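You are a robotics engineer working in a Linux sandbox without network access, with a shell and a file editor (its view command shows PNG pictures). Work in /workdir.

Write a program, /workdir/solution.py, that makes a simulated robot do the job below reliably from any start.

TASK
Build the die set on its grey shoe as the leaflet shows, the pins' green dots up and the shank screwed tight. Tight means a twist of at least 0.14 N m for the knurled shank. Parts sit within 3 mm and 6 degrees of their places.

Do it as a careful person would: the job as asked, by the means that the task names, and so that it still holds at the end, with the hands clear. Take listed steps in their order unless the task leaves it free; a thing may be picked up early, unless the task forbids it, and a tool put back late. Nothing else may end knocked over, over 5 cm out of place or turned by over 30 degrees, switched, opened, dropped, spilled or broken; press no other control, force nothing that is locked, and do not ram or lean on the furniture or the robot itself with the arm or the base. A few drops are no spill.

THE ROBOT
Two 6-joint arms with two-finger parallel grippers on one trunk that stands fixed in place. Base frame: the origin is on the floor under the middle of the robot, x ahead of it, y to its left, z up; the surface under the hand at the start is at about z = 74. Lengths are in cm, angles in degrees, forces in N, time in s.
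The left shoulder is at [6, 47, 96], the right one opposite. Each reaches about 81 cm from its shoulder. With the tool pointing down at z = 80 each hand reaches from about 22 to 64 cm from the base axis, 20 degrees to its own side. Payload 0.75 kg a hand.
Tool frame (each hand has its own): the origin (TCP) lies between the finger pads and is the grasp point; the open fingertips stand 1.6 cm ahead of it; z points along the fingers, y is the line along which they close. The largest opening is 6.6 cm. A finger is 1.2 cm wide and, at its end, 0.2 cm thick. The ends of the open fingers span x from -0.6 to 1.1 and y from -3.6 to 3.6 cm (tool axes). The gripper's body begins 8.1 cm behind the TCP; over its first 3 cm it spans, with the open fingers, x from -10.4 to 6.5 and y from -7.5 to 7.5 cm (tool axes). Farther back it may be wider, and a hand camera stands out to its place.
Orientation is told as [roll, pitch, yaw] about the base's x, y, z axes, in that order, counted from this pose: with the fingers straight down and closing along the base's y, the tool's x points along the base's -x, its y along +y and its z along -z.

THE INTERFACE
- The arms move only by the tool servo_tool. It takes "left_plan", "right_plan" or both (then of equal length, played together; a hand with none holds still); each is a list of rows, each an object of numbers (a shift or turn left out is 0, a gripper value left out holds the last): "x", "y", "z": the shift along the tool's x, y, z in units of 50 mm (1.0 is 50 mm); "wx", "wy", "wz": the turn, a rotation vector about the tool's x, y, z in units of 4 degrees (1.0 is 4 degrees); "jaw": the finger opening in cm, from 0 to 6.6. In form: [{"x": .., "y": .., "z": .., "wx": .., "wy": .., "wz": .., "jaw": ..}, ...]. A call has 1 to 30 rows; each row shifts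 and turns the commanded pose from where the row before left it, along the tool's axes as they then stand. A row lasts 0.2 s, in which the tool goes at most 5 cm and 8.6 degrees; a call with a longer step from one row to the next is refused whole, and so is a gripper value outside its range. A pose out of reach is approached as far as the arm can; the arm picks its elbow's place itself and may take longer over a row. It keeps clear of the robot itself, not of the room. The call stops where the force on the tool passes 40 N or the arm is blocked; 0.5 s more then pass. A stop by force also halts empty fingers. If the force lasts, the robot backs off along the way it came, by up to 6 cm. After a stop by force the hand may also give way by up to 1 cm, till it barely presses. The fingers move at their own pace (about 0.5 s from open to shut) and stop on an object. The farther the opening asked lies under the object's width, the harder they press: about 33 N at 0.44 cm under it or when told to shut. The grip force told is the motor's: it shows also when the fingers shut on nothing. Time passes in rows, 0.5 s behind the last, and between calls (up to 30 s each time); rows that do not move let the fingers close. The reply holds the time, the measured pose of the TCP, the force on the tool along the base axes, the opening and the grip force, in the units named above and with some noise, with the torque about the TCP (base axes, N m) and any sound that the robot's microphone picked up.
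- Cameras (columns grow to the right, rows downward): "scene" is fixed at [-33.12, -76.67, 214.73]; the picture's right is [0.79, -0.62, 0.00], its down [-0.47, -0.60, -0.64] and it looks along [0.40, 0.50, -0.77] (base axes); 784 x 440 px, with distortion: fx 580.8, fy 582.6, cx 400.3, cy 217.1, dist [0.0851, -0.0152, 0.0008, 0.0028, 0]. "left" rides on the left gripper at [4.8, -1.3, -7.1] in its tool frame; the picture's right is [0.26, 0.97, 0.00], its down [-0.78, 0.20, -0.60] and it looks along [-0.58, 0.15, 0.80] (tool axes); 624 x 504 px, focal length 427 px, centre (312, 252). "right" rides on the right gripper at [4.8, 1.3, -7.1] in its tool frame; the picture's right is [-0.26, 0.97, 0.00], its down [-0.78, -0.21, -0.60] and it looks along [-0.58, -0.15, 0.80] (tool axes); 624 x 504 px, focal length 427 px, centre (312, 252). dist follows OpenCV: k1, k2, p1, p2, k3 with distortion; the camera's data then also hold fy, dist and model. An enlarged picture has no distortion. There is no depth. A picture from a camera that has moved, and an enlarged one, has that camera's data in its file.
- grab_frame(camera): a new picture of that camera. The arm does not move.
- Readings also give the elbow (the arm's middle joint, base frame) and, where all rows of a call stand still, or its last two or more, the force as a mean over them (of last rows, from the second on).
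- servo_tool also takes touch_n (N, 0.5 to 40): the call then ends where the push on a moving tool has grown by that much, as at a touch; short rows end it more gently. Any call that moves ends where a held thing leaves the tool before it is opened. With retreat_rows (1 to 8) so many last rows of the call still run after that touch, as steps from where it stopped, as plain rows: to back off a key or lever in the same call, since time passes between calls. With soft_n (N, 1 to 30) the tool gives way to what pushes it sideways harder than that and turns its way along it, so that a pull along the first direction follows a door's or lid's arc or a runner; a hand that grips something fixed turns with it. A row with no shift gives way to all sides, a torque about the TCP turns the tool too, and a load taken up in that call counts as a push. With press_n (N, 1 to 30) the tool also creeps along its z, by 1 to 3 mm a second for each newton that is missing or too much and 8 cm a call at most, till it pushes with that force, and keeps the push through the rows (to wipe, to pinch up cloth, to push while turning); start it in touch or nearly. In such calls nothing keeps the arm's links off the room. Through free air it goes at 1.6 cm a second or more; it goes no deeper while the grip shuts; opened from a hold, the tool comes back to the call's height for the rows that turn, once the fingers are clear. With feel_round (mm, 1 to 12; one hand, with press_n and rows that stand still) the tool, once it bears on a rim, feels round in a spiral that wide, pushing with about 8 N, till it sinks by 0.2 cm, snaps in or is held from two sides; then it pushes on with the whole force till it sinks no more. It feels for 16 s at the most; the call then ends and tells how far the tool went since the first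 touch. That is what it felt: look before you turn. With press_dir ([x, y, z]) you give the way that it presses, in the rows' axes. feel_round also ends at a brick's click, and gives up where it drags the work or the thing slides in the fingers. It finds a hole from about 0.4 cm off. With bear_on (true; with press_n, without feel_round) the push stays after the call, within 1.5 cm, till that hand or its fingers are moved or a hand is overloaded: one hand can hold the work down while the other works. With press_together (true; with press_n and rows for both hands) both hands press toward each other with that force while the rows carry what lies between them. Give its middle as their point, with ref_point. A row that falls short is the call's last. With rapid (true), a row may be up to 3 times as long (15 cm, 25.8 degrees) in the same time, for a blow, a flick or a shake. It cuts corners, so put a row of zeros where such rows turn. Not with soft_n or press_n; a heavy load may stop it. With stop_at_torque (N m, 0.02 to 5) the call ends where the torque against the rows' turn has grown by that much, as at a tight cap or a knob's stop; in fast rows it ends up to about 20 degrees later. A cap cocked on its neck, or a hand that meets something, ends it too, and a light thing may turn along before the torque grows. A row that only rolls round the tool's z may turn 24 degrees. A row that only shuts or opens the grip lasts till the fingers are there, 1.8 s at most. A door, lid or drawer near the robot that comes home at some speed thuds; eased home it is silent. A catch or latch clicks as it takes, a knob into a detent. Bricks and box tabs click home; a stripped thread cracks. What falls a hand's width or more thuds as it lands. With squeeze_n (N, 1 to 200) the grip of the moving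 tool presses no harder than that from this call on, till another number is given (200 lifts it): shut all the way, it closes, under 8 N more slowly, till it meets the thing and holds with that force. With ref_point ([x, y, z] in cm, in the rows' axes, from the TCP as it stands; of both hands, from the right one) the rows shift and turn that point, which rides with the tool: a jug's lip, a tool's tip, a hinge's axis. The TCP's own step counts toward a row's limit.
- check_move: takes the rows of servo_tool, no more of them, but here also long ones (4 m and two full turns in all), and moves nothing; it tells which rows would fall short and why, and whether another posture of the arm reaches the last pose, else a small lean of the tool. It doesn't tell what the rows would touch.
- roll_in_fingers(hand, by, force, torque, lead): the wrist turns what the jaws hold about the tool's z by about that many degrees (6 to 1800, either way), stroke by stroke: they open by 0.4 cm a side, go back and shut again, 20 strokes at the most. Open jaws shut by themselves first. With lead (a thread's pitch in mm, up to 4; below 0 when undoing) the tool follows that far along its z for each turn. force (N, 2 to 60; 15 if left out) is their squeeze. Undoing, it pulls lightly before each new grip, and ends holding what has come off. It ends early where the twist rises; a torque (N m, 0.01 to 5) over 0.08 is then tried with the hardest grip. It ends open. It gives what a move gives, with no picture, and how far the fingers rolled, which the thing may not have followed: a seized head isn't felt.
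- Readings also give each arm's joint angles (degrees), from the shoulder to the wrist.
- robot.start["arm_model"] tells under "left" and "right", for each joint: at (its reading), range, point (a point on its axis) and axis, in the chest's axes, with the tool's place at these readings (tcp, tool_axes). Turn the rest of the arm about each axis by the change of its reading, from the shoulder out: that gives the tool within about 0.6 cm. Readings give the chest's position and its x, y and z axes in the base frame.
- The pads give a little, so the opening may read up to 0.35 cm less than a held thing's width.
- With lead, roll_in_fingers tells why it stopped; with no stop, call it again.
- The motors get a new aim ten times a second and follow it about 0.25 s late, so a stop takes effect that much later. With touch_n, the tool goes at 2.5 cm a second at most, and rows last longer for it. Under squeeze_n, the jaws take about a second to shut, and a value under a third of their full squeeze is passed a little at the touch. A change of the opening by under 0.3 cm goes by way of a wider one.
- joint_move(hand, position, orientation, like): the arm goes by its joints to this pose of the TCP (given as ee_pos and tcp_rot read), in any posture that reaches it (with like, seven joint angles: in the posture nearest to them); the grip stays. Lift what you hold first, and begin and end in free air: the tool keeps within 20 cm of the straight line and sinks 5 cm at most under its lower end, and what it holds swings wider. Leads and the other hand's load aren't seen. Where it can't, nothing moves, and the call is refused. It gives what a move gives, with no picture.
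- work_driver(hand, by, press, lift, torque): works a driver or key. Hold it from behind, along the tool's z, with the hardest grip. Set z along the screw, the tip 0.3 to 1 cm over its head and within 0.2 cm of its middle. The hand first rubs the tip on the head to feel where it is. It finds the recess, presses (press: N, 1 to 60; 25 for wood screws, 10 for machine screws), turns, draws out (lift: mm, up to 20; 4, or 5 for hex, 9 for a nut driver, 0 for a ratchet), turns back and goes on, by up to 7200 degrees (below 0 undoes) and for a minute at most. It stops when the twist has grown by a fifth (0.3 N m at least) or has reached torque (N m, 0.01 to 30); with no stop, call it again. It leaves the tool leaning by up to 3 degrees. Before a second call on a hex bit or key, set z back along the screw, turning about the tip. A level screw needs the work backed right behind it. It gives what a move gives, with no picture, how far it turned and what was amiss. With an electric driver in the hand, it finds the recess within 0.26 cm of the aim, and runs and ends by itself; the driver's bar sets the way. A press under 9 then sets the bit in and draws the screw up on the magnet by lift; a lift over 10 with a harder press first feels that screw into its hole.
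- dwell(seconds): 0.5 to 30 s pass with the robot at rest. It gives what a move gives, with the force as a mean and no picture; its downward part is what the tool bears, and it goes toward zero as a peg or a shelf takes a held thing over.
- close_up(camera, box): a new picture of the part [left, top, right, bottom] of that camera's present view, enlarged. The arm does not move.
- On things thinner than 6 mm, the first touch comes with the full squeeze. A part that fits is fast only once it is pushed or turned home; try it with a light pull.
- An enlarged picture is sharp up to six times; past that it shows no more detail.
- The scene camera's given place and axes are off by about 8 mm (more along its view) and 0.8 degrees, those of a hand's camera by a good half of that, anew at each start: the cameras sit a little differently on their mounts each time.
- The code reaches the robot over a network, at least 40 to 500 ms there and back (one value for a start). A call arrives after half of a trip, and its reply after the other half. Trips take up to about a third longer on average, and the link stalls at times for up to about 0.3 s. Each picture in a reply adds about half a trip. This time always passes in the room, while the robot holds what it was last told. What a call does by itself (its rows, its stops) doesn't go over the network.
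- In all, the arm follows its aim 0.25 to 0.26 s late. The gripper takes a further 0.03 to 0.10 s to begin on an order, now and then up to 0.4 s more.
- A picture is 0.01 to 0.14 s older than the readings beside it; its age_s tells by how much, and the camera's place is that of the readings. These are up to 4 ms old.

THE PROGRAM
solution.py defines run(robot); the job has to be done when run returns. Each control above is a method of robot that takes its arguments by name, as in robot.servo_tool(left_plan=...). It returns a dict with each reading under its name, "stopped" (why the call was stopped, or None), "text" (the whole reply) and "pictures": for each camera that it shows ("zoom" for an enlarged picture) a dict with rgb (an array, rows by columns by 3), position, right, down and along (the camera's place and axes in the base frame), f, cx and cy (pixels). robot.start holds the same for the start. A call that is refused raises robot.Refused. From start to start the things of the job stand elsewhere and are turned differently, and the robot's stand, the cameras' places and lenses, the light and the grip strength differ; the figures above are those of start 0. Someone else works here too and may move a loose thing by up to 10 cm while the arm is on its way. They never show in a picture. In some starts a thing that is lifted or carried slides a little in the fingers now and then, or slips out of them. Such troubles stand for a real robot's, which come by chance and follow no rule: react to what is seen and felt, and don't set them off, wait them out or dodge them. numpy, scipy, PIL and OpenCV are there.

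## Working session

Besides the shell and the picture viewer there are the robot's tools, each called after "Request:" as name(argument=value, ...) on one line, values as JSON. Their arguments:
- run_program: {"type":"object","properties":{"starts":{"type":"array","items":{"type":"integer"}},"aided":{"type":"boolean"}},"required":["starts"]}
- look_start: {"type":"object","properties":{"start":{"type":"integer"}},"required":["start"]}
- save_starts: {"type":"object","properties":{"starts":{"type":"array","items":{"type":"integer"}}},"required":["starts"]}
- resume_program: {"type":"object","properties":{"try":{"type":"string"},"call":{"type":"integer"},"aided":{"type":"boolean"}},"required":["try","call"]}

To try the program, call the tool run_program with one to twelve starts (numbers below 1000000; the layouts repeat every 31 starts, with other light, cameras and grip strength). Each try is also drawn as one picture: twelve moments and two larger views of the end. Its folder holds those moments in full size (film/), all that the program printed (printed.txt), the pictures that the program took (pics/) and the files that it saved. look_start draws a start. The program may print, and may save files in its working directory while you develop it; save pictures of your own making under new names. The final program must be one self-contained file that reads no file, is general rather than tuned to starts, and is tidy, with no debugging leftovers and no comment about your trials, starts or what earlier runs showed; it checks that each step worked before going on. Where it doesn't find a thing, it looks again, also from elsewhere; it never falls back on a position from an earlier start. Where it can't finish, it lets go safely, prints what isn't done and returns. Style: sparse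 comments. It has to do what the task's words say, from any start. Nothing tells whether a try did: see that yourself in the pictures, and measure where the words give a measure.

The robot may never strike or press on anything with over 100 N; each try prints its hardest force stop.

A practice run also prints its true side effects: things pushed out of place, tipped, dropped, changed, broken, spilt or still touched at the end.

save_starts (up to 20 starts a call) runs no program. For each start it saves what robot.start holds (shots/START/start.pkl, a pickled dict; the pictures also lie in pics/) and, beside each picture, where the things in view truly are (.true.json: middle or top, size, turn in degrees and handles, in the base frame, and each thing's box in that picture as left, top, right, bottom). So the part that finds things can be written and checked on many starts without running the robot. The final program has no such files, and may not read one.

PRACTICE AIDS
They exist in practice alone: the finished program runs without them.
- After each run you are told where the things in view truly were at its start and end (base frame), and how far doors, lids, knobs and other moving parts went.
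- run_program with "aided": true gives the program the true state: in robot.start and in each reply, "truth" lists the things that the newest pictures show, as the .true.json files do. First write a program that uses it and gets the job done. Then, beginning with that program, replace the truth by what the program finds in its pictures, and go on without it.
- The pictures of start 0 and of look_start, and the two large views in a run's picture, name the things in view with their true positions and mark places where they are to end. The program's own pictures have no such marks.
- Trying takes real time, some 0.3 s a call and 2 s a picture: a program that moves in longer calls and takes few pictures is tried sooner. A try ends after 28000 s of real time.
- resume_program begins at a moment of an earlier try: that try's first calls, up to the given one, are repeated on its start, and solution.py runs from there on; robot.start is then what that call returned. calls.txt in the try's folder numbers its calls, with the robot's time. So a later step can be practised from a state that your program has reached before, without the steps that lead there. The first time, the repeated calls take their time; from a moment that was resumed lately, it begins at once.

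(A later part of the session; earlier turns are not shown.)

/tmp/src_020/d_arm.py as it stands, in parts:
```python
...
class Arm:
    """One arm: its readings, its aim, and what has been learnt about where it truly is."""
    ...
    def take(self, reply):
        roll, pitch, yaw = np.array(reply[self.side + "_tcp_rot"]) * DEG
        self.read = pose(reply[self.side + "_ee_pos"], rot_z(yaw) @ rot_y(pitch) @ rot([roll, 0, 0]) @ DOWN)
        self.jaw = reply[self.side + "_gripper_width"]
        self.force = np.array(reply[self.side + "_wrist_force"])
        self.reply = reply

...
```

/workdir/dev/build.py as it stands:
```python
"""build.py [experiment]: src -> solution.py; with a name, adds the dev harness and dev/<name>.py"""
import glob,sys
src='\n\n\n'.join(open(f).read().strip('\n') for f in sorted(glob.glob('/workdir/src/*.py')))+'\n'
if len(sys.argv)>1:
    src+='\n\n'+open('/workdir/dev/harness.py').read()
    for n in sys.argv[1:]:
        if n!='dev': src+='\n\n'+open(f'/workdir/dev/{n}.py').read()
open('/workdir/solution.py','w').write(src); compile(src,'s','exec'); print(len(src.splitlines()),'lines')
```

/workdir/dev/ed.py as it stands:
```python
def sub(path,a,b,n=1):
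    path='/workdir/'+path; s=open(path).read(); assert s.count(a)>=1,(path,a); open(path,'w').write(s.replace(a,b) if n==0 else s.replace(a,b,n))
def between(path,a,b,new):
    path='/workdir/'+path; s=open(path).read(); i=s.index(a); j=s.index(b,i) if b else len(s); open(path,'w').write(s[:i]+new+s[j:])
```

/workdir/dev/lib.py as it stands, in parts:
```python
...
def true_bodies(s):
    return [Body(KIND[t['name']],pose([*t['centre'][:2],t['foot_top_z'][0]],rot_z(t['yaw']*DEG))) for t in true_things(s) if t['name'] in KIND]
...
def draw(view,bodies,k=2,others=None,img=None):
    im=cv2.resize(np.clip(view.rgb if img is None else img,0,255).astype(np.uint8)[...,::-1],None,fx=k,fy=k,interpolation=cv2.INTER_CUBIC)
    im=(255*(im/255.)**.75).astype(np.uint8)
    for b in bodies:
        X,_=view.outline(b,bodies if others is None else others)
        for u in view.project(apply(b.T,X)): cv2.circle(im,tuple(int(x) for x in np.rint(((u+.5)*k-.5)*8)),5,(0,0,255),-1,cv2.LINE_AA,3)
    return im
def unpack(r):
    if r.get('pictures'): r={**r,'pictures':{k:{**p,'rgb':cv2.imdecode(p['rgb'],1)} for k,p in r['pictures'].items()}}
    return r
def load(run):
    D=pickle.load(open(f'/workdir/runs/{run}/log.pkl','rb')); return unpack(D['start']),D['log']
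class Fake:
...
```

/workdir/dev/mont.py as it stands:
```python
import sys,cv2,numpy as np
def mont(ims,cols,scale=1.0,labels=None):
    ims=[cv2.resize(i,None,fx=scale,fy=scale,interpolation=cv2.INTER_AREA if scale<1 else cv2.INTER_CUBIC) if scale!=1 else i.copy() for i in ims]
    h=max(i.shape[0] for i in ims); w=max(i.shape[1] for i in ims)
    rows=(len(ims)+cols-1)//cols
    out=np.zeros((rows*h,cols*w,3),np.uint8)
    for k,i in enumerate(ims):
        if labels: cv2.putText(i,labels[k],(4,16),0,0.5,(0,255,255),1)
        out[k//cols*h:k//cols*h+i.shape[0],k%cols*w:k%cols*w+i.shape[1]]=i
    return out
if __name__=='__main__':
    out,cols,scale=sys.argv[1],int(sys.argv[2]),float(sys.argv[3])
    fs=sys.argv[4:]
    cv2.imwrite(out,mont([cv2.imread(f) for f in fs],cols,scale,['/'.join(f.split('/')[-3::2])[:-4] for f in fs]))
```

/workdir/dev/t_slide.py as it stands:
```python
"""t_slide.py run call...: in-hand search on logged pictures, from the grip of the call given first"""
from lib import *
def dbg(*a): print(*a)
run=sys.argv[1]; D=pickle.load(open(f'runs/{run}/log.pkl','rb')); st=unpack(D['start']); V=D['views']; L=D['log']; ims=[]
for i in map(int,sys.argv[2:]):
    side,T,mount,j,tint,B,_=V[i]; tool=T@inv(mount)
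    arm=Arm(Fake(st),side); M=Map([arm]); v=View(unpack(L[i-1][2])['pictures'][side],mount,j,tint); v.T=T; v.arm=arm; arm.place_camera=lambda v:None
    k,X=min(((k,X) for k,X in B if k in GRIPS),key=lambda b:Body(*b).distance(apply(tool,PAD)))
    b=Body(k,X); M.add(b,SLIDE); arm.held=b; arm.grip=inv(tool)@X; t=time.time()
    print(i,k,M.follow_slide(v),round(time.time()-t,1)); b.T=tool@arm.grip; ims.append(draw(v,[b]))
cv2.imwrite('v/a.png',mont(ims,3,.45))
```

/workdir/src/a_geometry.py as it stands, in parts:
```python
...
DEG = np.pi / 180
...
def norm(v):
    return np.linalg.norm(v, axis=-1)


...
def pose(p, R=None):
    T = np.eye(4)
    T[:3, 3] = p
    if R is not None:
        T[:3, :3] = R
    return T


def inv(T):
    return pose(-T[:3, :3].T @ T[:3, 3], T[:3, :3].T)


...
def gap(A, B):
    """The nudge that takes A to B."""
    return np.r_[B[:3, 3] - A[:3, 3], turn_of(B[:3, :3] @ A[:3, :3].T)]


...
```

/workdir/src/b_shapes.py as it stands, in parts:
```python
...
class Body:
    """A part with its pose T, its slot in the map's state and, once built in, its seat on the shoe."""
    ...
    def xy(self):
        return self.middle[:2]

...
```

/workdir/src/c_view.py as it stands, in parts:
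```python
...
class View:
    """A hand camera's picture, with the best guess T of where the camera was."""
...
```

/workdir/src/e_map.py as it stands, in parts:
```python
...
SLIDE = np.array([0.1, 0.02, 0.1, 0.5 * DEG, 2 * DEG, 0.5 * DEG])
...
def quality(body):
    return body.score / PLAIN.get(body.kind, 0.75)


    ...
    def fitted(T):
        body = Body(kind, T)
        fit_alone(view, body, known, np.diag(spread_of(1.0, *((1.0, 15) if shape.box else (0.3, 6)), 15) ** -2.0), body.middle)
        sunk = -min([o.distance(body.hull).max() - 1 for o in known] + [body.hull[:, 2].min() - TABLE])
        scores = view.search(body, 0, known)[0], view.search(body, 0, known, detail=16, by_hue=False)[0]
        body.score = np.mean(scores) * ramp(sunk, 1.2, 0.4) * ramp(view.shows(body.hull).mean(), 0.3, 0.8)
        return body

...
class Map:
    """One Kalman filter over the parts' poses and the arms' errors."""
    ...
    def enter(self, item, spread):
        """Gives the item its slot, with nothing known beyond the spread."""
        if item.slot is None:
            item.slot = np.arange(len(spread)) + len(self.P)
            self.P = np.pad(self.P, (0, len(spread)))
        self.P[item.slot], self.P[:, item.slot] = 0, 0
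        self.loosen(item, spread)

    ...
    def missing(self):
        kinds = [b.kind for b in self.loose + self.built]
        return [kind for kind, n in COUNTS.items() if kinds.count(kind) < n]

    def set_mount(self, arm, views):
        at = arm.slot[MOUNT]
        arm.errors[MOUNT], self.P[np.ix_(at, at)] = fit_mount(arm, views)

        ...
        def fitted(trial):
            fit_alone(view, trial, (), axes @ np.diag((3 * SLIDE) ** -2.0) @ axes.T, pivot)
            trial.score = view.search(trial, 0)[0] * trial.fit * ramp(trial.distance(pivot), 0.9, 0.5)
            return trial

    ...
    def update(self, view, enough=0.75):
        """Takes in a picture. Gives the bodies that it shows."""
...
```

View /workdir/v/b.png

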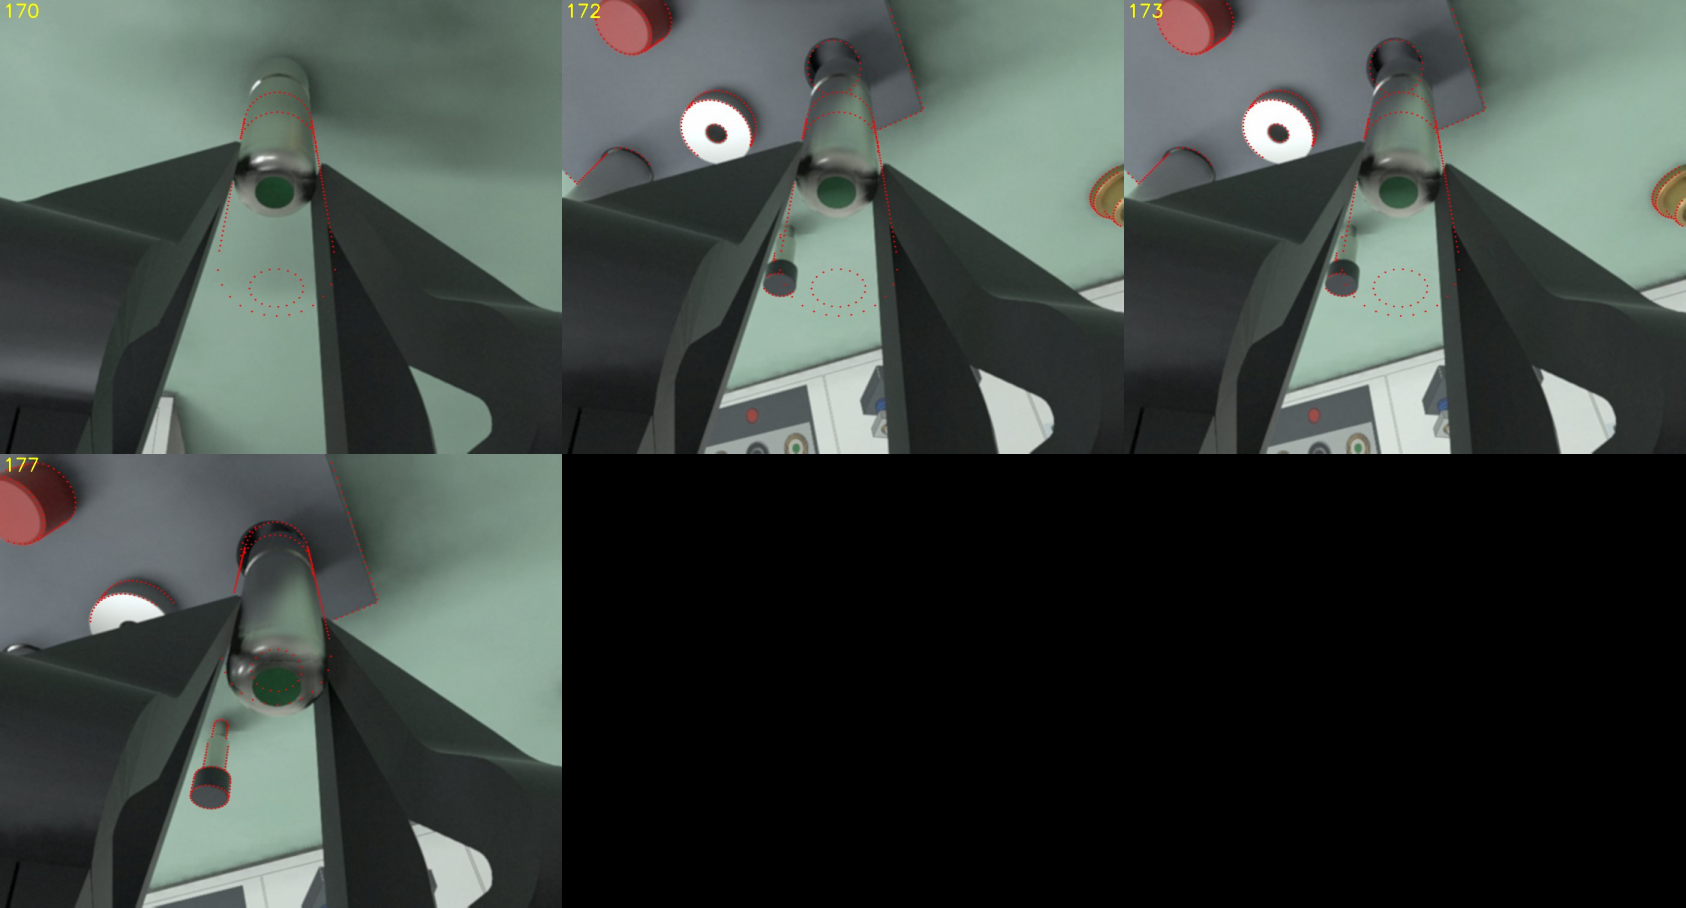

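View /workdir/v/a.png

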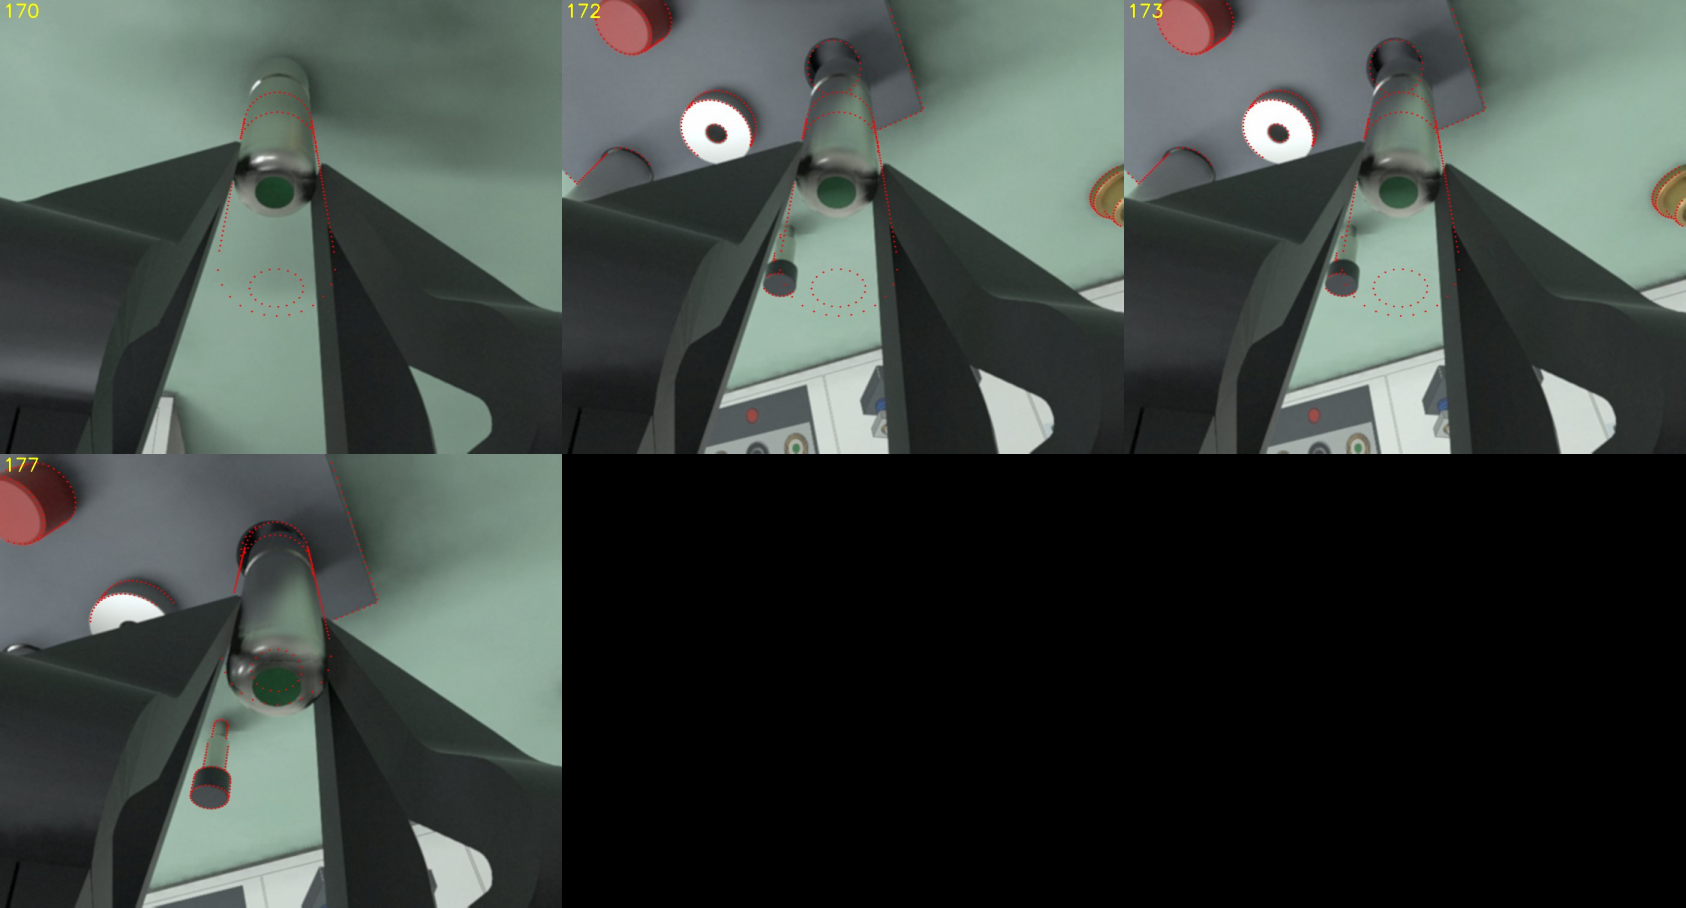

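```bash
cd /workdir; echo 'def dbg(*a): print(*a)' >> dev/lib.py; python3 dev/t_slide.py 022_start109 413 416 419 440 454 591; cp v/a.png v/b.png; python3 dev/t_slide.py 022_start102 170 172 177 195 437 439; python3 -c "
import cv2,numpy as np
cv2.imwrite('v/a.png',cv2.resize(np.vstack([cv2.imread('v/b.png'),cv2.imread('v/a.png')]),None,fx=.7,fy=.7,interpolation=cv2.INTER_AREA))"
```

```text
 slide? 0.04 0.66 [-0.275  0.083  2.928 -0.734 -1.363 -0.059]
413 shank [ 0.086  0.088 -2.939  0.013 -0.024  0.   ] 0.7
 slide? 0.06 0.67 [ 0.035  0.15   3.317 -0.552  6.982 -0.292]
416 shank [-0.104  0.18  -3.314  0.086  0.088  0.002] 0.6
 slide? 0.28 1.31 [-0.514 -0.037  1.886  1.89   9.088  0.577]
419 shank [ 0.268 -0.268 -1.918  0.077  0.144 -0.007] 0.6
 slide? 0.24 1.18 [-0.155  0.007  0.67   0.216  1.754  0.213]
440 shank [-0.007 -0.011 -0.687  0.016  0.026 -0.004] 0.6
 slide? 0.44 1.17 [-0.206  0.037  0.892  0.275  0.061  0.453]
454 shank [ 0.014  0.016 -0.916 -0.004  0.005 -0.007] 0.6
 slide? 0.5 1.14 [-0.156  0.032  0.783  0.026  0.081  0.253]
591 shank [ 0.006 -0.    -0.799 -0.001  0.001 -0.004] 0.6
 slide? 0.13 1.07 [0.321 0.036 3.308 0.288 3.697 0.008]
170 pin [-0.27   0.067 -3.313  0.007  0.065 -0.001] 0.7
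 slide? 0.12 1.05 [0.155 0.074 3.383 0.061 2.829 0.022]
172 pin [ 0.019  0.14  -3.384  0.031  0.039  0.   ] 0.7
 slide? 0.58 0.97 [-0.241  0.183 -0.13  -1.203 -0.741  0.322]
177 pin [ 0.301 -0.014  0.133  0.008 -0.024 -0.006] 0.7
 slide? 0.37 0.6 [-0.474  0.086 -0.05  -0.744 -1.401  0.028]
195 pin [ 0.414 -0.25   0.029 -0.007 -0.027 -0.001] 0.6
437 plate [0. 0. 0. 0. 0. 0.] 0.1
439 plate [0. 0. 0. 0. 0. 0.] 0.1
```

View /workdir/v/a.png

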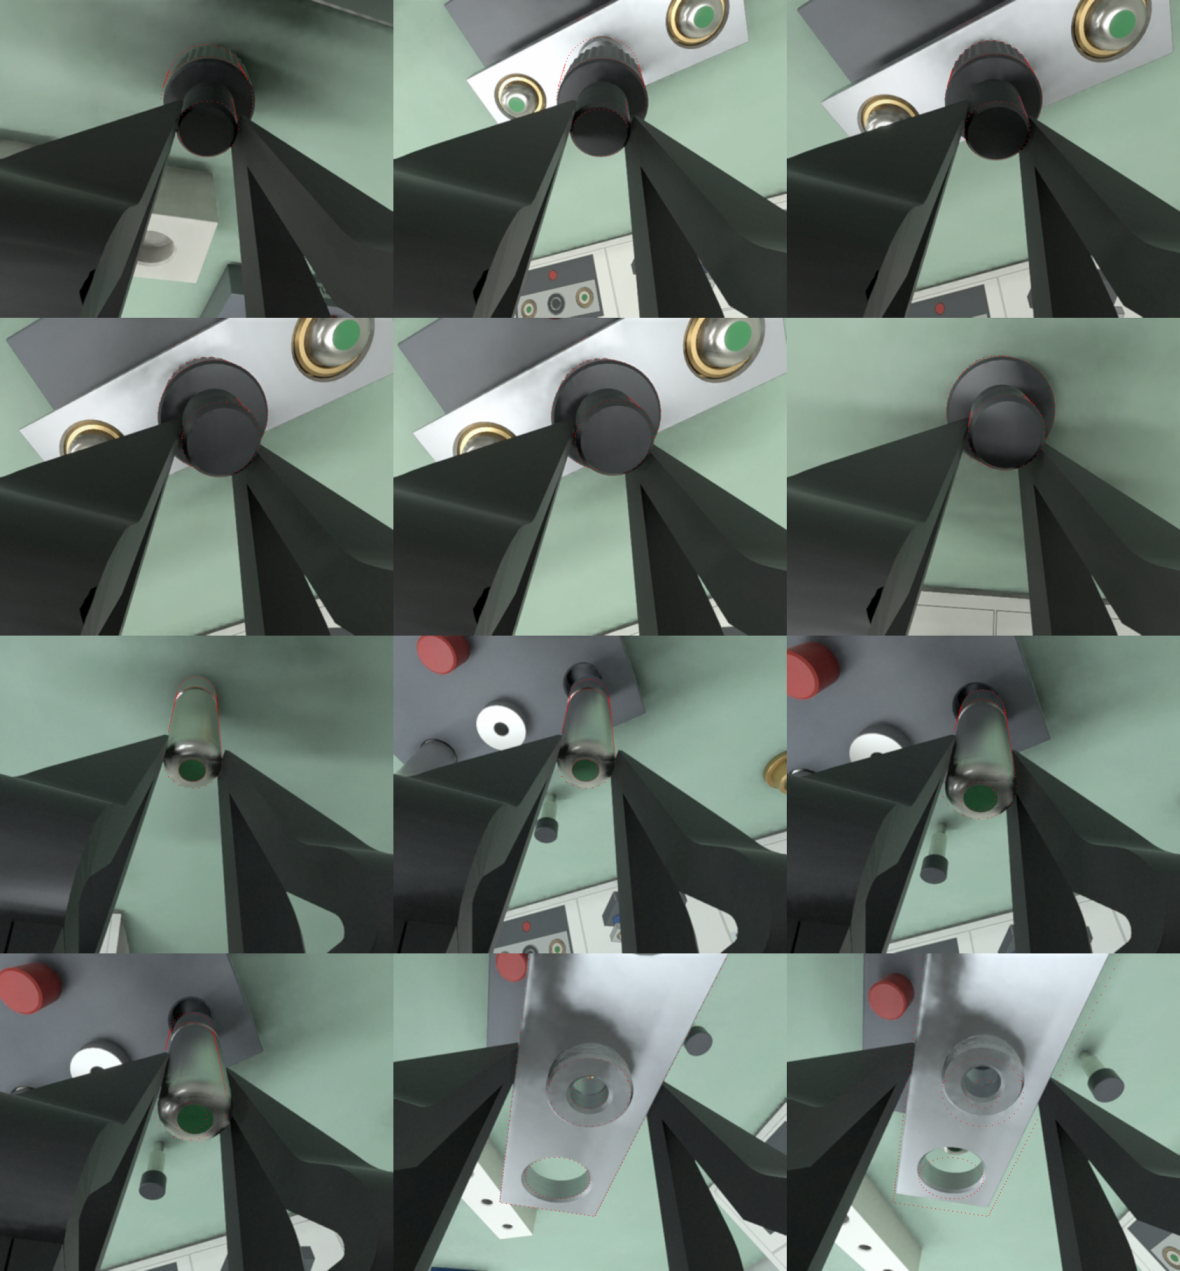

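```bash
cd /workdir/dev; python3 - <<'E'
from ed import *
between('src/e_map.py','''        same = fitted(Body(body.kind, view.tool @ arm.grip))''','    def discover','''        before = view.tool @ arm.grip
        best = fitted(Body(body.kind, before))
        if quality(best) < 0.7:
            ways = itertools.product(np.arange(-2.4, min(5, body.shape.span + 1), 0.4), np.arange(-36, 37, 12) * DEG)
            other = max(map(fitted, sorted(itertools.starmap(guess, ways), key=quality)[-6:]), key=quality)
            dbg(' slide?', round(quality(best), 2), round(quality(other), 2))
            best = other if quality(other) > quality(best) + 0.15 else best
        slid = gap(pose(pivot), best.T @ inv(before) @ pose(pivot))
        if quality(best) < 0.35 or norm(slid[:3]) < 0.25 and norm(slid[3:]) < 5 * DEG:
            return np.zeros(6)
        dbg(' SLID', body.kind, slid * [1, 1, 1, 57, 57, 57], round(quality(best), 2))
        arm.grip = inv(view.tool) @ best.T
        self.enter(body, 2 * SLIDE)
        return slid

''')
E
cd ..; python3 dev/t_slide.py 022_start102 437 439; python3 dev/build.py dev
cat > dev/s <<'E'
#!/bin/bash
# s NNN [all]: notable lines of a batch
for r in /workdir/runs/$1_*; do echo "## $(basename $r) $(tail -1 $r/dbg.txt | cut -c1-90)"; /workdir/dev/d $r | grep -E "TROUBLE|examine|STOPPED|SLID|home [1-9]|CRASH|DROP${2:+|$2}" | grep -v "torque grew" | sed -E 's/([0-9]\.[0-9]{2})[0-9]+/\1/g' | cut -c1-130 | head -${3:-14}; done
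E
chmod +x dev/s
```

```text
437 plate [0. 0. 0. 0. 0. 0.] 0.1
 SLID plate [ 0.009  0.012 -0.631 -0.723 -0.222  0.032] 0.77
439 plate [ 0.009  0.012 -0.631 -0.013 -0.004  0.001] 0.1
1783 lines
```

Request:
run_program(starts=[103,109,117,119], aided=true)

```text
start 103: the program ran to its end; ended at 1538 s after 1001 calls; force stops 0; side effects: ds holder is still touched; picture: runs/023_start103/film.png
truly, at the start (base frame, cm): passed pin middle [53.9, 12.8, 77.6], turned -14.0 degrees; die spring middle [30.0, 26.0, 75.1], turned 179.0 degrees; guide bush middle [29.4, 6.6, 75.0], turned -107.0 degrees; passed pin middle [37.5, 50.3, 77.6], turned -171.0 degrees; die spring middle [34.0, 37.7, 75.1], turned -70.0 degrees; guide bush middle [40.1, 28.9, 75.0], turned -174.0 degrees; die button middle [26.7, -0.8, 78.1], turned -91.0 degrees; stop post middle [26.5, -12.8, 78.6], turned -91.0 degrees; top plate middle [55.0, -7.5, 75.1], turned 110.0 degrees; round punch middle [42.8, -15.8, 76.4], turned -22.0 degrees; knurled shank middle [42.7, -3.9, 76.4], turned -119.0 degrees; die shoe middle [40.1, 15.5, 75.2], turned -90.0 degrees; punch holder middle [26.6, -6.8, 76.0], turned -91.0 degrees; leaflet middle [69.6, 25.2, 87.3], turned -86.0 degrees
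truly, at the end (base frame, cm): passed pin middle [41.8, 9.9, 78.1], turned -33.0 degrees; die spring middle [41.9, 9.9, 77.6], turned 170.0 degrees; guide bush middle [41.8, 9.9, 79.7], turned -96.0 degrees; passed pin middle [41.8, 21.1, 78.1], turned 140.0 degrees; die spring middle [41.9, 21.1, 77.6], turned -88.0 degrees; guide bush middle [41.8, 21.1, 79.7], turned -174.0 degrees; die button middle [41.8, 15.5, 76.6], turned -54.0 degrees; stop post middle [37.0, 15.5, 77.1], turned -71.0 degrees; top plate middle [41.8, 15.5, 80.4], turned 90.0 degrees; round punch middle [31.0, -8.3, 74.7], turned -32.0 degrees; knurled shank middle [42.7, -3.9, 76.4], turned -119.0 degrees; spool carton middle [30.6, -45.5, 75.6], turned -87.0 degrees; card box left inner wall middle [36.6, -57.6, 74.1], turned to 0.0 degrees (shut 90.0, open 0.0); card box left wall top middle [36.6, -61.0, 74.1], turned to 0.0 degrees (shut 90.0, open 0.0); card box left front ear middle [26.9, -65.0, 74.1], turned to 0.0 degrees (shut 90.0, open 0.0); card box left outer wall middle [36.6, -64.5, 74.1], turned to 0.0 degrees (shut 90.0, open 0.0)
truly, parts that move: card box left inner wall turns from 90 (shut) to 0 (open) degrees: 0 at the start, 0 to 0 on the way, 0 at the end; card box left wall top turns from 90 (shut) to 0 (open) degrees: 0 at the start, 0 to 0 on the way, 0 at the end; card box left back ear turns from 90 (shut) to 0 (open) degrees: 0 at the start, 0 to 0 on the way, 0 at the end; card box left outer wall turns from 90 (shut) to 0 (open) degrees: 0 at the start, 0 to 0 on the way, 0 at the end; card box left front ear turns from 90 (shut) to 0 (open) degrees: 0 at the start, 0 to 0 on the way, 0 at the end
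Stopped, as the punch did not get to its place: the punch is not where it was. Not done: punch, shank, tightening the shank.

start 109: the program ran to its end; ended at 680 s after 527 calls; force stops 0; side effects: none; picture: runs/023_start109/film.png
truly, at the start (base frame, cm): passed pin middle [58.9, 20.1, 77.6], turned 167.0 degrees; die spring middle [29.2, 12.1, 75.1], turned -21.0 degrees; guide bush middle [22.6, 21.8, 75.0], turned -163.0 degrees; passed pin middle [28.8, 22.6, 77.6], turned 164.0 degrees; die spring middle [44.3, 34.2, 75.1], turned 129.0 degrees; guide bush middle [54.9, 34.4, 75.0], turned 172.0 degrees; die button middle [29.8, 0.5, 78.1], turned -87.0 degrees; stop post middle [30.4, -11.5, 78.6], turned -87.0 degrees; top plate middle [51.4, 17.8, 75.1], turned -77.0 degrees; round punch middle [46.6, -0.8, 76.4], turned 1.0 degrees; knurled shank middle [41.2, -12.2, 76.4], turned -64.0 degrees; punch holder middle [30.1, -5.5, 76.0], turned -87.0 degrees; die shoe middle [40.1, 15.5, 75.2], turned -90.0 degrees; leaflet middle [73.6, 11.0, 87.3], turned -92.0 degrees
truly, at the end (base frame, cm): passed pin middle [41.7, 9.9, 78.1], turned 150.0 degrees; guide bush middle [41.9, 21.1, 79.7], turned 157.0 degrees; passed pin middle [41.8, 21.1, 78.1], turned 175.0 degrees; guide bush middle [41.7, 9.9, 79.7], turned 134.0 degrees; stop post middle [37.0, 15.5, 77.1], turned -66.0 degrees; top plate middle [41.8, 15.6, 80.4], turned -91.0 degrees; knurled shank middle [41.8, 15.6, 83.2], turned -59.0 degrees; spool carton middle [30.6, -45.5, 75.6], turned -87.0 degrees; card box left inner wall middle [36.6, -57.6, 74.1], turned to 0.0 degrees (shut 90.0, open 0.0); card box left wall top middle [36.6, -61.0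, 74.1], turned to 0.0 degrees (shut 90.0, open 0.0); card box left front ear middle [26.9, -65.0, 74.1], turned to 0.0 degrees (shut 90.0, open 0.0); card box left outer wall middle [36.6, -64.5, 74.1], turned to 0.0 degrees (shut 90.0, open 0.0); card box left back ear middle [46.3, -65.0, 74.1], turned to 0.0 degrees (shut 90.0, open 0.0)
truly, parts that move: card box left inner wall turns from 90 (shut) to 0 (open) degrees: 0 at the start, 0 to 0 on the way, 0 at the end; card box left back ear turns from 90 (shut) to 0 (open) degrees: 0 at the start, 0 to 0 on the way, 0 at the end; card box left wall top turns from 90 (shut) to 0 (open) degrees: 0 at the start, 0 to 0 on the way, 0 at the end; card box left front ear turns from 90 (shut) to 0 (open) degrees: 0 at the start, 0 to 0 on the way, 0 at the end; card box left outer wall turns from 90 (shut) to 0 (open) degrees: 0 at the start, 0 to 0 on the way, 0 at the end
The die set is built and its shank is tight.

start 117: the program ran to its end; ended at 965 s after 529 calls; force stops 1, the hardest at 40 N; side effects: none; picture: runs/023_start117/film.png
truly, at the start (base frame, cm): passed pin middle [52.8, 19.7, 77.6], turned 154.0 degrees; die spring middle [48.0, -7.0, 75.1], turned 10.0 degrees; guide bush middle [47.8, 39.6, 75.0], turned 16.0 degrees; passed pin middle [36.7, 41.9, 77.6], turned -157.0 degrees; die spring middle [57.5, 27.5, 75.1], turned -158.0 degrees; guide bush middle [38.9, 33.0, 75.0], turned -116.0 degrees; die button middle [39.1, -4.2, 78.1], turned -98.0 degrees; stop post middle [37.3, -16.1, 78.6], turned -98.0 degrees; top plate middle [24.3, 20.2, 75.1], turned -103.0 degrees; round punch middle [46.0, 2.1, 76.4], turned -123.0 degrees; knurled shank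 middle [60.6, -12.6, 76.4], turned 87.0 degrees; punch holder middle [38.2, -10.2, 76.0], turned -98.0 degrees; die shoe middle [40.1, 15.5, 75.2], turned -90.0 degrees; leaflet middle [73.6, 15.8, 87.3], turned -88.0 degrees
truly, at the end (base frame, cm): passed pin middle [41.8, 9.9, 78.1], turned 134.0 degrees; die spring middle [41.8, 21.0, 77.6], turned 2.0 degrees; guide bush middle [41.8, 9.9, 79.7], turned -24.0 degrees; passed pin middle [41.8, 21.1, 78.1], turned 173.0 degrees; die spring middle [41.8, 9.9, 77.6], turned -179.0 degrees; guide bush middle [41.8, 21.1, 79.7], turned -136.0 degrees; die button middle [41.8, 15.5, 76.6], turned -82.0 degrees; stop post middle [37.0, 15.5, 77.1], turned -75.0 degrees; top plate middle [24.3, 20.2, 75.1], turned -103.0 degrees; round punch middle [46.1, 2.1, 76.4], turned -122.0 degrees; knurled shank middle [60.6, -12.6, 76.4], turned 87.0 degrees; spool carton middle [30.6, -45.5, 75.6], turned -87.0 degrees; card box left inner wall middle [36.6, -57.6, 74.1], turned to 0.0 degrees (shut 90.0, open 0.0); card box left wall top middle [36.6, -61.0, 74.1], turned to 0.0 degrees (shut 90.0, open 0.0); card box left front ear middle [26.9, -65.0, 74.1], turned to 0.0 degrees (shut 90.0, open 0.0); card box left outer wall middle [36.6, -64.5, 74.1], turned to 0.0 degrees (shut 90.0, open 0.0)
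truly, parts that move: card box left inner wall turns from 90 (shut) to 0 (open) degrees: 0 at the start, 0 to 0 on the way, 0 at the end; card box left wall top turns from 90 (shut) to 0 (open) degrees: 0 at the start, 0 to 0 on the way, 0 at the end; card box left front ear turns from 90 (shut) to 0 (open) degrees: 0 at the start, 0 to 0 on the way, 0 at the end; card box left outer wall turns from 90 (shut) to 0 (open) degrees: 0 at the start, 0 to 0 on the way, 0 at the end
Stopped, as the plate did not get to its place: the plate is not where it was. Not done: plate, punch, shank, tightening the shank.

start 119: the program ran to its end; ended at 186 s after 69 calls; force stops 0; side effects: none; picture: runs/023_start119/film.png
truly, at the start (base frame, cm): passed pin middle [49.3, 33.4, 77.6], turned -165.0 degrees; die spring middle [54.1, -3.0, 75.1], turned 63.0 degrees; passed pin middle [63.9, 36.5, 77.6], turned -126.0 degrees; die spring middle [46.5, 39.9, 75.1], turned -69.0 degrees; guide bush middle [55.1, 17.1, 75.0], turned -77.0 degrees; die button middle [34.7, -11.7, 78.1], turned -105.0 degrees; stop post middle [31.6, -23.2, 78.6], turned -105.0 degrees; top plate middle [48.4, -28.8, 75.1], turned -135.0 degrees; round punch middle [44.0, -9.5, 76.4], turned -7.0 degrees; knurled shank middle [53.9, 7.1, 76.4], turned -11.0 degrees; punch holder middle [33.2, -17.5, 76.0], turned -105.0 degrees; die shoe middle [45.1, 10.5, 75.2], turned -90.0 degrees
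truly, at the end (base frame, cm): passed pin middle [49.3, 33.4, 77.6], turned -165.0 degrees; die spring middle [54.1, -3.0, 75.1], turned 63.0 degrees; guide bush middle [33.2, 28.3, 75.0], turned -103.0 degrees; passed pin middle [63.9, 36.5, 77.6], turned -126.0 degrees; die spring middle [46.5, 39.9, 75.1], turned -69.0 degrees; guide bush middle [55.1, 17.1, 75.0], turned -77.0 degrees; die button middle [34.7, -11.7, 78.1], turned -105.0 degrees; stop post middle [31.6, -23.2, 78.6], turned -105.0 degrees; top plate middle [48.4, -28.8, 75.1], turned -135.0 degrees; round punch middle [44.0, -9.5, 76.4], turned -7.0 degrees; knurled shank middle [53.9, 7.1, 76.4], turned -11.0 degrees; spool carton middle [35.6, -50.5, 75.6], turned -87.0 degrees; card box left inner wall middle [41.6, -62.6, 74.1], turned to 0.0 degrees (shut 90.0, open 0.0); punch holder middle [33.2, -17.5, 76.0], turned -105.0 degrees; card box left wall top middle [41.6, -66.0, 74.1], turned to 0.0 degrees (shut 90.0, open 0.0); card box left front ear middle [31.9, -70.0, 74.1], turned to 0.0 degrees (shut 90.0, open 0.0)
truly, parts that move: card box left inner wall turns from 90 (shut) to 0 (open) degrees: 0 at the start, 0 to 0 on the way, 0 at the end; card box left wall top turns from 90 (shut) to 0 (open) degrees: 0 at the start, 0 to 0 on the way, 0 at the end; card box left front ear turns from 90 (shut) to 0 (open) degrees: 0 at the start, 0 to 0 on the way, 0 at the end
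Stopped, as the button did not get to its place: no hand can take the button. Not done: button, post, pin, pin, spring, spring, bush, bush, plate, punch, shank, tightening the shank.
```

```bash
cd /workdir; dev/s 023 "" 22; dev/d start119 | head -14 | cut -c1-220
```

```text
## 023_start103 [1000] PIC right 0.4s shoe:0.76/0.61 shank:0.94/1.00 punch:0.53/0.91 | absent []
[41] STOPPED stopped in row 1 (left hand): the held thing left the tool; the commanded pose is now the measured one
[41] TROUBLE the button has slipped out of the hand
[45] examine button [26.56 -0.22 78.76] 6.95 1.08 ([26.8, -0.8, 78.1], [77.1, 79.1], 0, -81.0)
[47] examine button [26.82 0.05 78.78] 6.60 1.13 ([26.8, -0.8, 78.1], [77.1, 79.1], 0, -81.0)
[59] SLID button [0.02 -0.05 -0.24 -3.91 -1.34 -0.05] 0.73
[174] home 1 -0.00 0.22 7.2 ([41.8, 21.1, 78.1], [74.5, 81.7], 0, 139.0)
[323] TROUBLE the plate is not where it was
[327] examine plate [25.11 21.99 75.09] 1.14 1.19 ([25.1, 21.5, 75.1], [74.0, 76.3], 0, 92.0)
[329] examine plate [25.07 21.92 74.99] 0.66 1.26 ([25.1, 21.5, 75.1], [74.0, 76.3], 0, 92.0)
[374] SLID punch [-0.31 -0.14 0.78 12.8 -17.57 -0.16] 1.0
[374] TROUBLE the punch has slid in the fingers
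[391] home 1 0.32 0.46 7.8 ([42.3, -17.0, 76.2], [73.5, 79.0], 33, -23.0)
[405] TROUBLE the fingers did not close on the punch
[409] examine punch [42.15 -16.73 74.59] 80.80 0.79 ([42.1, -17.4, 74.7], [73.2, 76.3], 83, -48.0)
[411] examine punch [42.28 -16.94 74.64] 81.83 0.67 ([42.1, -17.4, 74.7], [73.2, 76.3], 83, -48.0)
[450] SLID punch [0.01 0.02 0.25 -0.08 -0.21 0.14] 0.83
[477] SLID punch [-0.26 0.19 0.66 -15.01 -10.83 0.19] 1.01
[477] TROUBLE the punch has slid in the fingers
[494] examine punch [26.04 0.51 80.48] 19.97 1.03 ([34.8, -1.0, 74.7], [73.2, 76.2], 83, 112.0)
[496] examine punch [26.84 0.84 80.48] 22.95 1.04 ([34.8, -1.0, 74.7], [73.2, 76.2], 83, 112.0)
[498] examine punch [26.42 0.77 80.47] 23.64 1.25 ([34.8, -1.0, 74.7], [73.2, 76.2], 83, 112.0)
[507] TROUBLE the fingers did not close on the punch
## 023_start109 [526]  screwed ([41.8, 15.6, 83.2], [80.7, 85.6], 0, -59.0)
[172] home 3 0.11 0.29 11.7 ([41.8, 21.1, 78.1], [74.5, 81.7], 0, 175.0)
[407] home 1 0.39 0.66 9.7 ([37.6, 0.7, 76.4], [74.0, 78.9], 0, -54.0)
[448] SLID shank [-0.23 0.18 0.15 0.01 -0.09 0.04] 1.14
## 023_start117 [528] TROUBLE the plate is not where it was
[79] home 3 0.06 1.51 7.4 ([41.8, 15.5, 76.6], [75.6, 77.6], 0, -83.0)
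[97] SLID post [-0.11 -0.11 0.47 0.31 -0.56 -0.] 0.9
[115] home 1 0.29 0.21 7.0 ([31.6, -1.2, 75.6], [74.0, 77.3], 1, -85.0)
[297] STOPPED stopped in row 9 (left hand): the held thing left the tool; the commanded pose is now the measured one
[297] TROUBLE the spring has slipped out of the hand
[301] examine spring [41.37 -0.22 75.19] 0.38 1.14 ([41.8, 0.4, 75.1], [74.0, 76.2], 0, -79.0)
[303] examine spring [41.4 -0.18 75.21] 0.43 0.94 ([41.8, 0.4, 75.1], [74.0, 76.2], 0, -79.0)
[396] examine plate [41.19 14.92 77.54] 5.92 0.61 ([24.3, 20.2, 75.1], [74.0, 76.3], 0, -103.0)
[398] examine plate [41.1 16.09 79.19] 17.66 0.66 ([24.3, 20.2, 75.1], [74.0, 76.3], 0, -103.0)
[400] examine plate [36.52 15.1 79.59] 16.98 0.56 ([24.3, 20.2, 75.1], [74.0, 76.3], 0, -103.0)
[402] examine plate [36.14 14.64 78.43] 13.54 0.67 ([24.3, 20.2, 75.1], [74.0, 76.3], 0, -103.0)
[404] examine plate [41.54 15.75 78.44] 13.89 0.54 ([24.3, 20.2, 75.1], [74.0, 76.3], 0, -103.0)
[406] examine plate [36.23 15.23 80.63] 17.26 0.49 ([24.3, 20.2, 75.1], [74.0, 76.3], 0, -103.0)
[408] examine plate [36.35 15.26 78.09] 11.17 0.67 ([24.3, 20.2, 75.1], [74.0, 76.3], 0, -103.0)
[410] TROUBLE the plate is not where it was
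[414] examine plate [35.96 15.07 78.06] 17.72 0.64 ([24.3, 20.2, 75.1], [74.0, 76.3], 0, -103.0)
[416] examine plate [36.68 15.4 77.69] 6.17 0.65 ([24.3, 20.2, 75.1], [74.0, 76.3], 0, -103.0)
[420] TROUBLE the plate is not where it was
[424] examine plate [35.49 14.76 79.49] 21.29 0.62 ([24.3, 20.2, 75.1], [74.0, 76.3], 0, -103.0)
[426] examine plate [36.65 15.37 77.75] 6.34 0.66 ([24.3, 20.2, 75.1], [74.0, 76.3], 0, -103.0)
[428] examine plate [36.47 15.31 77.24] 7.30 0.64 ([24.3, 20.2, 75.1], [74.0, 76.3], 0, -103.0)
[433] TROUBLE the plate is not where it was
## 023_start119 [68] TROUBLE no hand can take the button
[27] examine button [45.73 9.37 77.15] 172.85 0.66 ([34.7, -11.7, 78.1], [77.1, 79.1], 0, -105.0)
[29] examine button [46.28 10.16 77.25] 179.18 0.57 ([34.7, -11.7, 78.1], [77.1, 79.1], 0, -105.0)
[31] examine button [45.75 9.94 77.31] 174.91 0.42 ([34.7, -11.7, 78.1], [77.1, 79.1], 0, -105.0)
[33] examine button [46.11 8.91 77.15] 172.22 0.69 ([34.7, -11.7, 78.1], [77.1, 79.1], 0, -105.0)
[52] TROUBLE the hand does not get to the button
[58] TROUBLE no hand can take the button
[62] examine button [45.79 9.26 77.2] 174.19 0.61 ([34.7, -11.7, 78.1], [77.1, 79.1], 0, -105.0)
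[64] examine button [46.19 10.41 77.36] 176.31 0.33 ([34.7, -11.7, 78.1], [77.1, 79.1], 0, -105.0)
[66] examine button [49.41 9.34 75.52] 56.60 0.68 ([34.7, -11.7, 78.1], [77.1, 79.1], 0, -105.0)
[68] examine button [49.32 10.12 75.5] 67.84 0.64 ([34.7, -11.7, 78.1], [77.1, 79.1], 0, -105.0)
[68] TROUBLE no hand can take the button
[68] TROUBLE no hand can take the button
[68] TROUBLE no hand can take the button
[68] TROUBLE no hand can take the button
[68] TROUBLE no hand can take the button
[68] TROUBLE no hand can take the button
[68] TROUBLE no hand can take the button
[68] TROUBLE no hand can take the button
[68] TROUBLE no hand can take the button
[68] TROUBLE no hand can take the button
[11] PIC left 3.8s holder:0.72/0.81 spring:0.87/0.97 bush:0.80/0.87 pin:0.51/0.93 | absent []
[11] PIC left 1.5s spring:0.88/0.96 pin:0.62/0.86 pin:0.67/0.90 | absent []
[11] PIC left 1.2s shoe:0.74/0.69 spring:0.88/0.96 bush:0.85/0.85 shank:0.85/0.89 pin:0.51/0.75 | absent []
[11] PIC left 1.2s shoe:0.88/0.94 holder:0.73/0.74 spring:0.92/0.91 bush:0.80/0.86 bush:0.85/0.88 shank:0.87/0.91 pin:0.55/0.83 pin:0.66/0.78 | absent []
[22] PIC right 0.6s plate:0.70/0.83 spring:0.90/0.93 punch:0.67/0.91 | absent []
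[22] PIC right 0.1s plate:0.84/0.78 | absent []
[22] PIC right 0.2s shoe:0.85/0.98 plate:0.88/0.91 spring:0.92/0.97 shank:0.82/0.88 punch:0.78/0.88 | absent []
[22] PIC right 0.2s shoe:0.83/0.95 spring:0.90/0.96 bush:0.82/0.84 shank:0.87/0.92 punch:0.82/0.95 | absent []
[25] PIC left 0.3s shoe:0.79/0.94 plate:0.69/0.86 spring:0.92/0.96 bush:0.82/0.91 shank:0.87/0.90 punch:0.72/0.80 | absent []
[27] PIC left 0.3s shoe:0.86/0.93 bush:0.82/0.96 shank:0.84/0.95 | absent []
[27] examine button [45.73 9.37 77.15] 172.85196426616497 0.6668431844030108 ([34.7, -11.7, 78.1], [77.1, 79.1], 0, -105.0)
[29] PIC left 0.3s shoe:0.87/0.95 spring:0.95/0.98 bush:0.88/0.97 shank:0.90/0.91 punch:0.83/0.90 | absent []
[29] examine button [46.28 10.16 77.25] 179.18904477484003 0.5750544156347003 ([34.7, -11.7, 78.1], [77.1, 79.1], 0, -105.0)
[31] PIC left 0.3s shoe:0.88/0.97 spring:0.95/0.98 bush:0.88/1.00 shank:0.90/0.90 | absent []
```

```bash
cd /workdir; dev/d start117 | head -8 | cut -c1-200; cat > dev/sv.py <<'E'
"""sv.py run [draw]: replay the survey"""
from lib import *
def survey(run,show=False):
    st,L=load(run); arms=[Arm(Fake(st),h) for h in ('left','right')]; M=Map(arms); ims=[]; views=[]
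    pics=[(i,k['camera']) for i,(n,k,r) in enumerate(L) if n=='grab_frame'][:10]
    for arm in arms:
        own=[]
        for i,c in pics:
            if c!=arm.side: continue
            j=max(j for j in range(i) if c+'_gripper_width' in L[j][2]); arm.take(L[j][2])
            v=View(unpack(L[i][2])['pictures'][c],arm.mount,arm.jaw,arm.tint); v.arm=arm; arm.tint=v.tint; own.append(v)
        M.set_mount(arm,[own[1],own.pop(2)])
        for v in own:
            f=M.update(v); views.append(v)
            if show: print(' '.join(f"{b.kind}:{b.score:.2f}/{b.fit:.2f}" for b in f),[b.kind for b in v.absent]); ims.append(draw(v,M.bodies))
    if show: cv2.imwrite('v/a.png',mont(ims,4,.36))
    return M,views
if __name__=='__main__':
  for run in sys.argv[1:]:
    M,_=survey(os.path.basename(run),len(sys.argv)==2); B=true_bodies(int(run.split('start')[1]))
    print(run,'missing',M.missing(),'false',[(b.kind,b.xy.round()) for b in M.loose if not any(t.kind==b.kind and norm(t.middle-b.middle)<2.5 for t in B)])
E
python3 dev/sv.py 023_start119 | tail -1; cp v/a.png v/b.png;  python3 dev/sv.py 023_start117 | tail -1; python3 -c "
import cv2,numpy as np
a,b=cv2.imread('v/b.png'),cv2.imread('v/a.png'); h=a.shape[0]//2
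cv2.imwrite('v/a.png',np.vstack([a[:h],b[:h]]))"
```

```text
[11] PIC left 3.3s spring:0.91/0.97 bush:0.85/0.88 bush:0.82/0.90 pin:0.48/0.73 | absent []
[11] PIC left 2.5s spring:0.87/0.99 bush:0.77/0.88 bush:0.89/0.86 pin:0.49/0.74 | absent []
[11] PIC left 2.3s shoe:0.73/0.82 spring:0.91/0.99 bush:0.87/0.91 bush:0.82/0.84 pin:0.49/0.54 pin:0.60/0.91 | absent []
[11] PIC left 1.0s shoe:0.86/0.86 spring:0.91/0.96 punch:0.80/0.91 pin:0.67/0.92 pin:0.68/0.85 | absent []
[22] PIC right 1.1s spring:0.84/0.89 shank:0.76/0.85 | absent []
[22] PIC right 0.6s holder:0.68/0.68 shank:0.70/0.73 post:0.83/0.73 | absent []
[22] PIC right 0.5s holder:0.79/0.52 spring:0.83/0.86 shank:0.74/0.85 punch:0.63/0.78 button:0.91/0.59 | absent []
[22] PIC right 0.5s shoe:0.85/0.92 holder:0.83/0.48 spring:0.90/0.88 spring:0.86/0.72 shank:0.77/0.70 punch:0.67/0.64 pin:0.55/0.72 button:0.66/0.51 | absent []
023_start119 missing ['post', 'button'] false [('holder', array([20., 44.]))]
023_start117 missing ['plate'] false []
```

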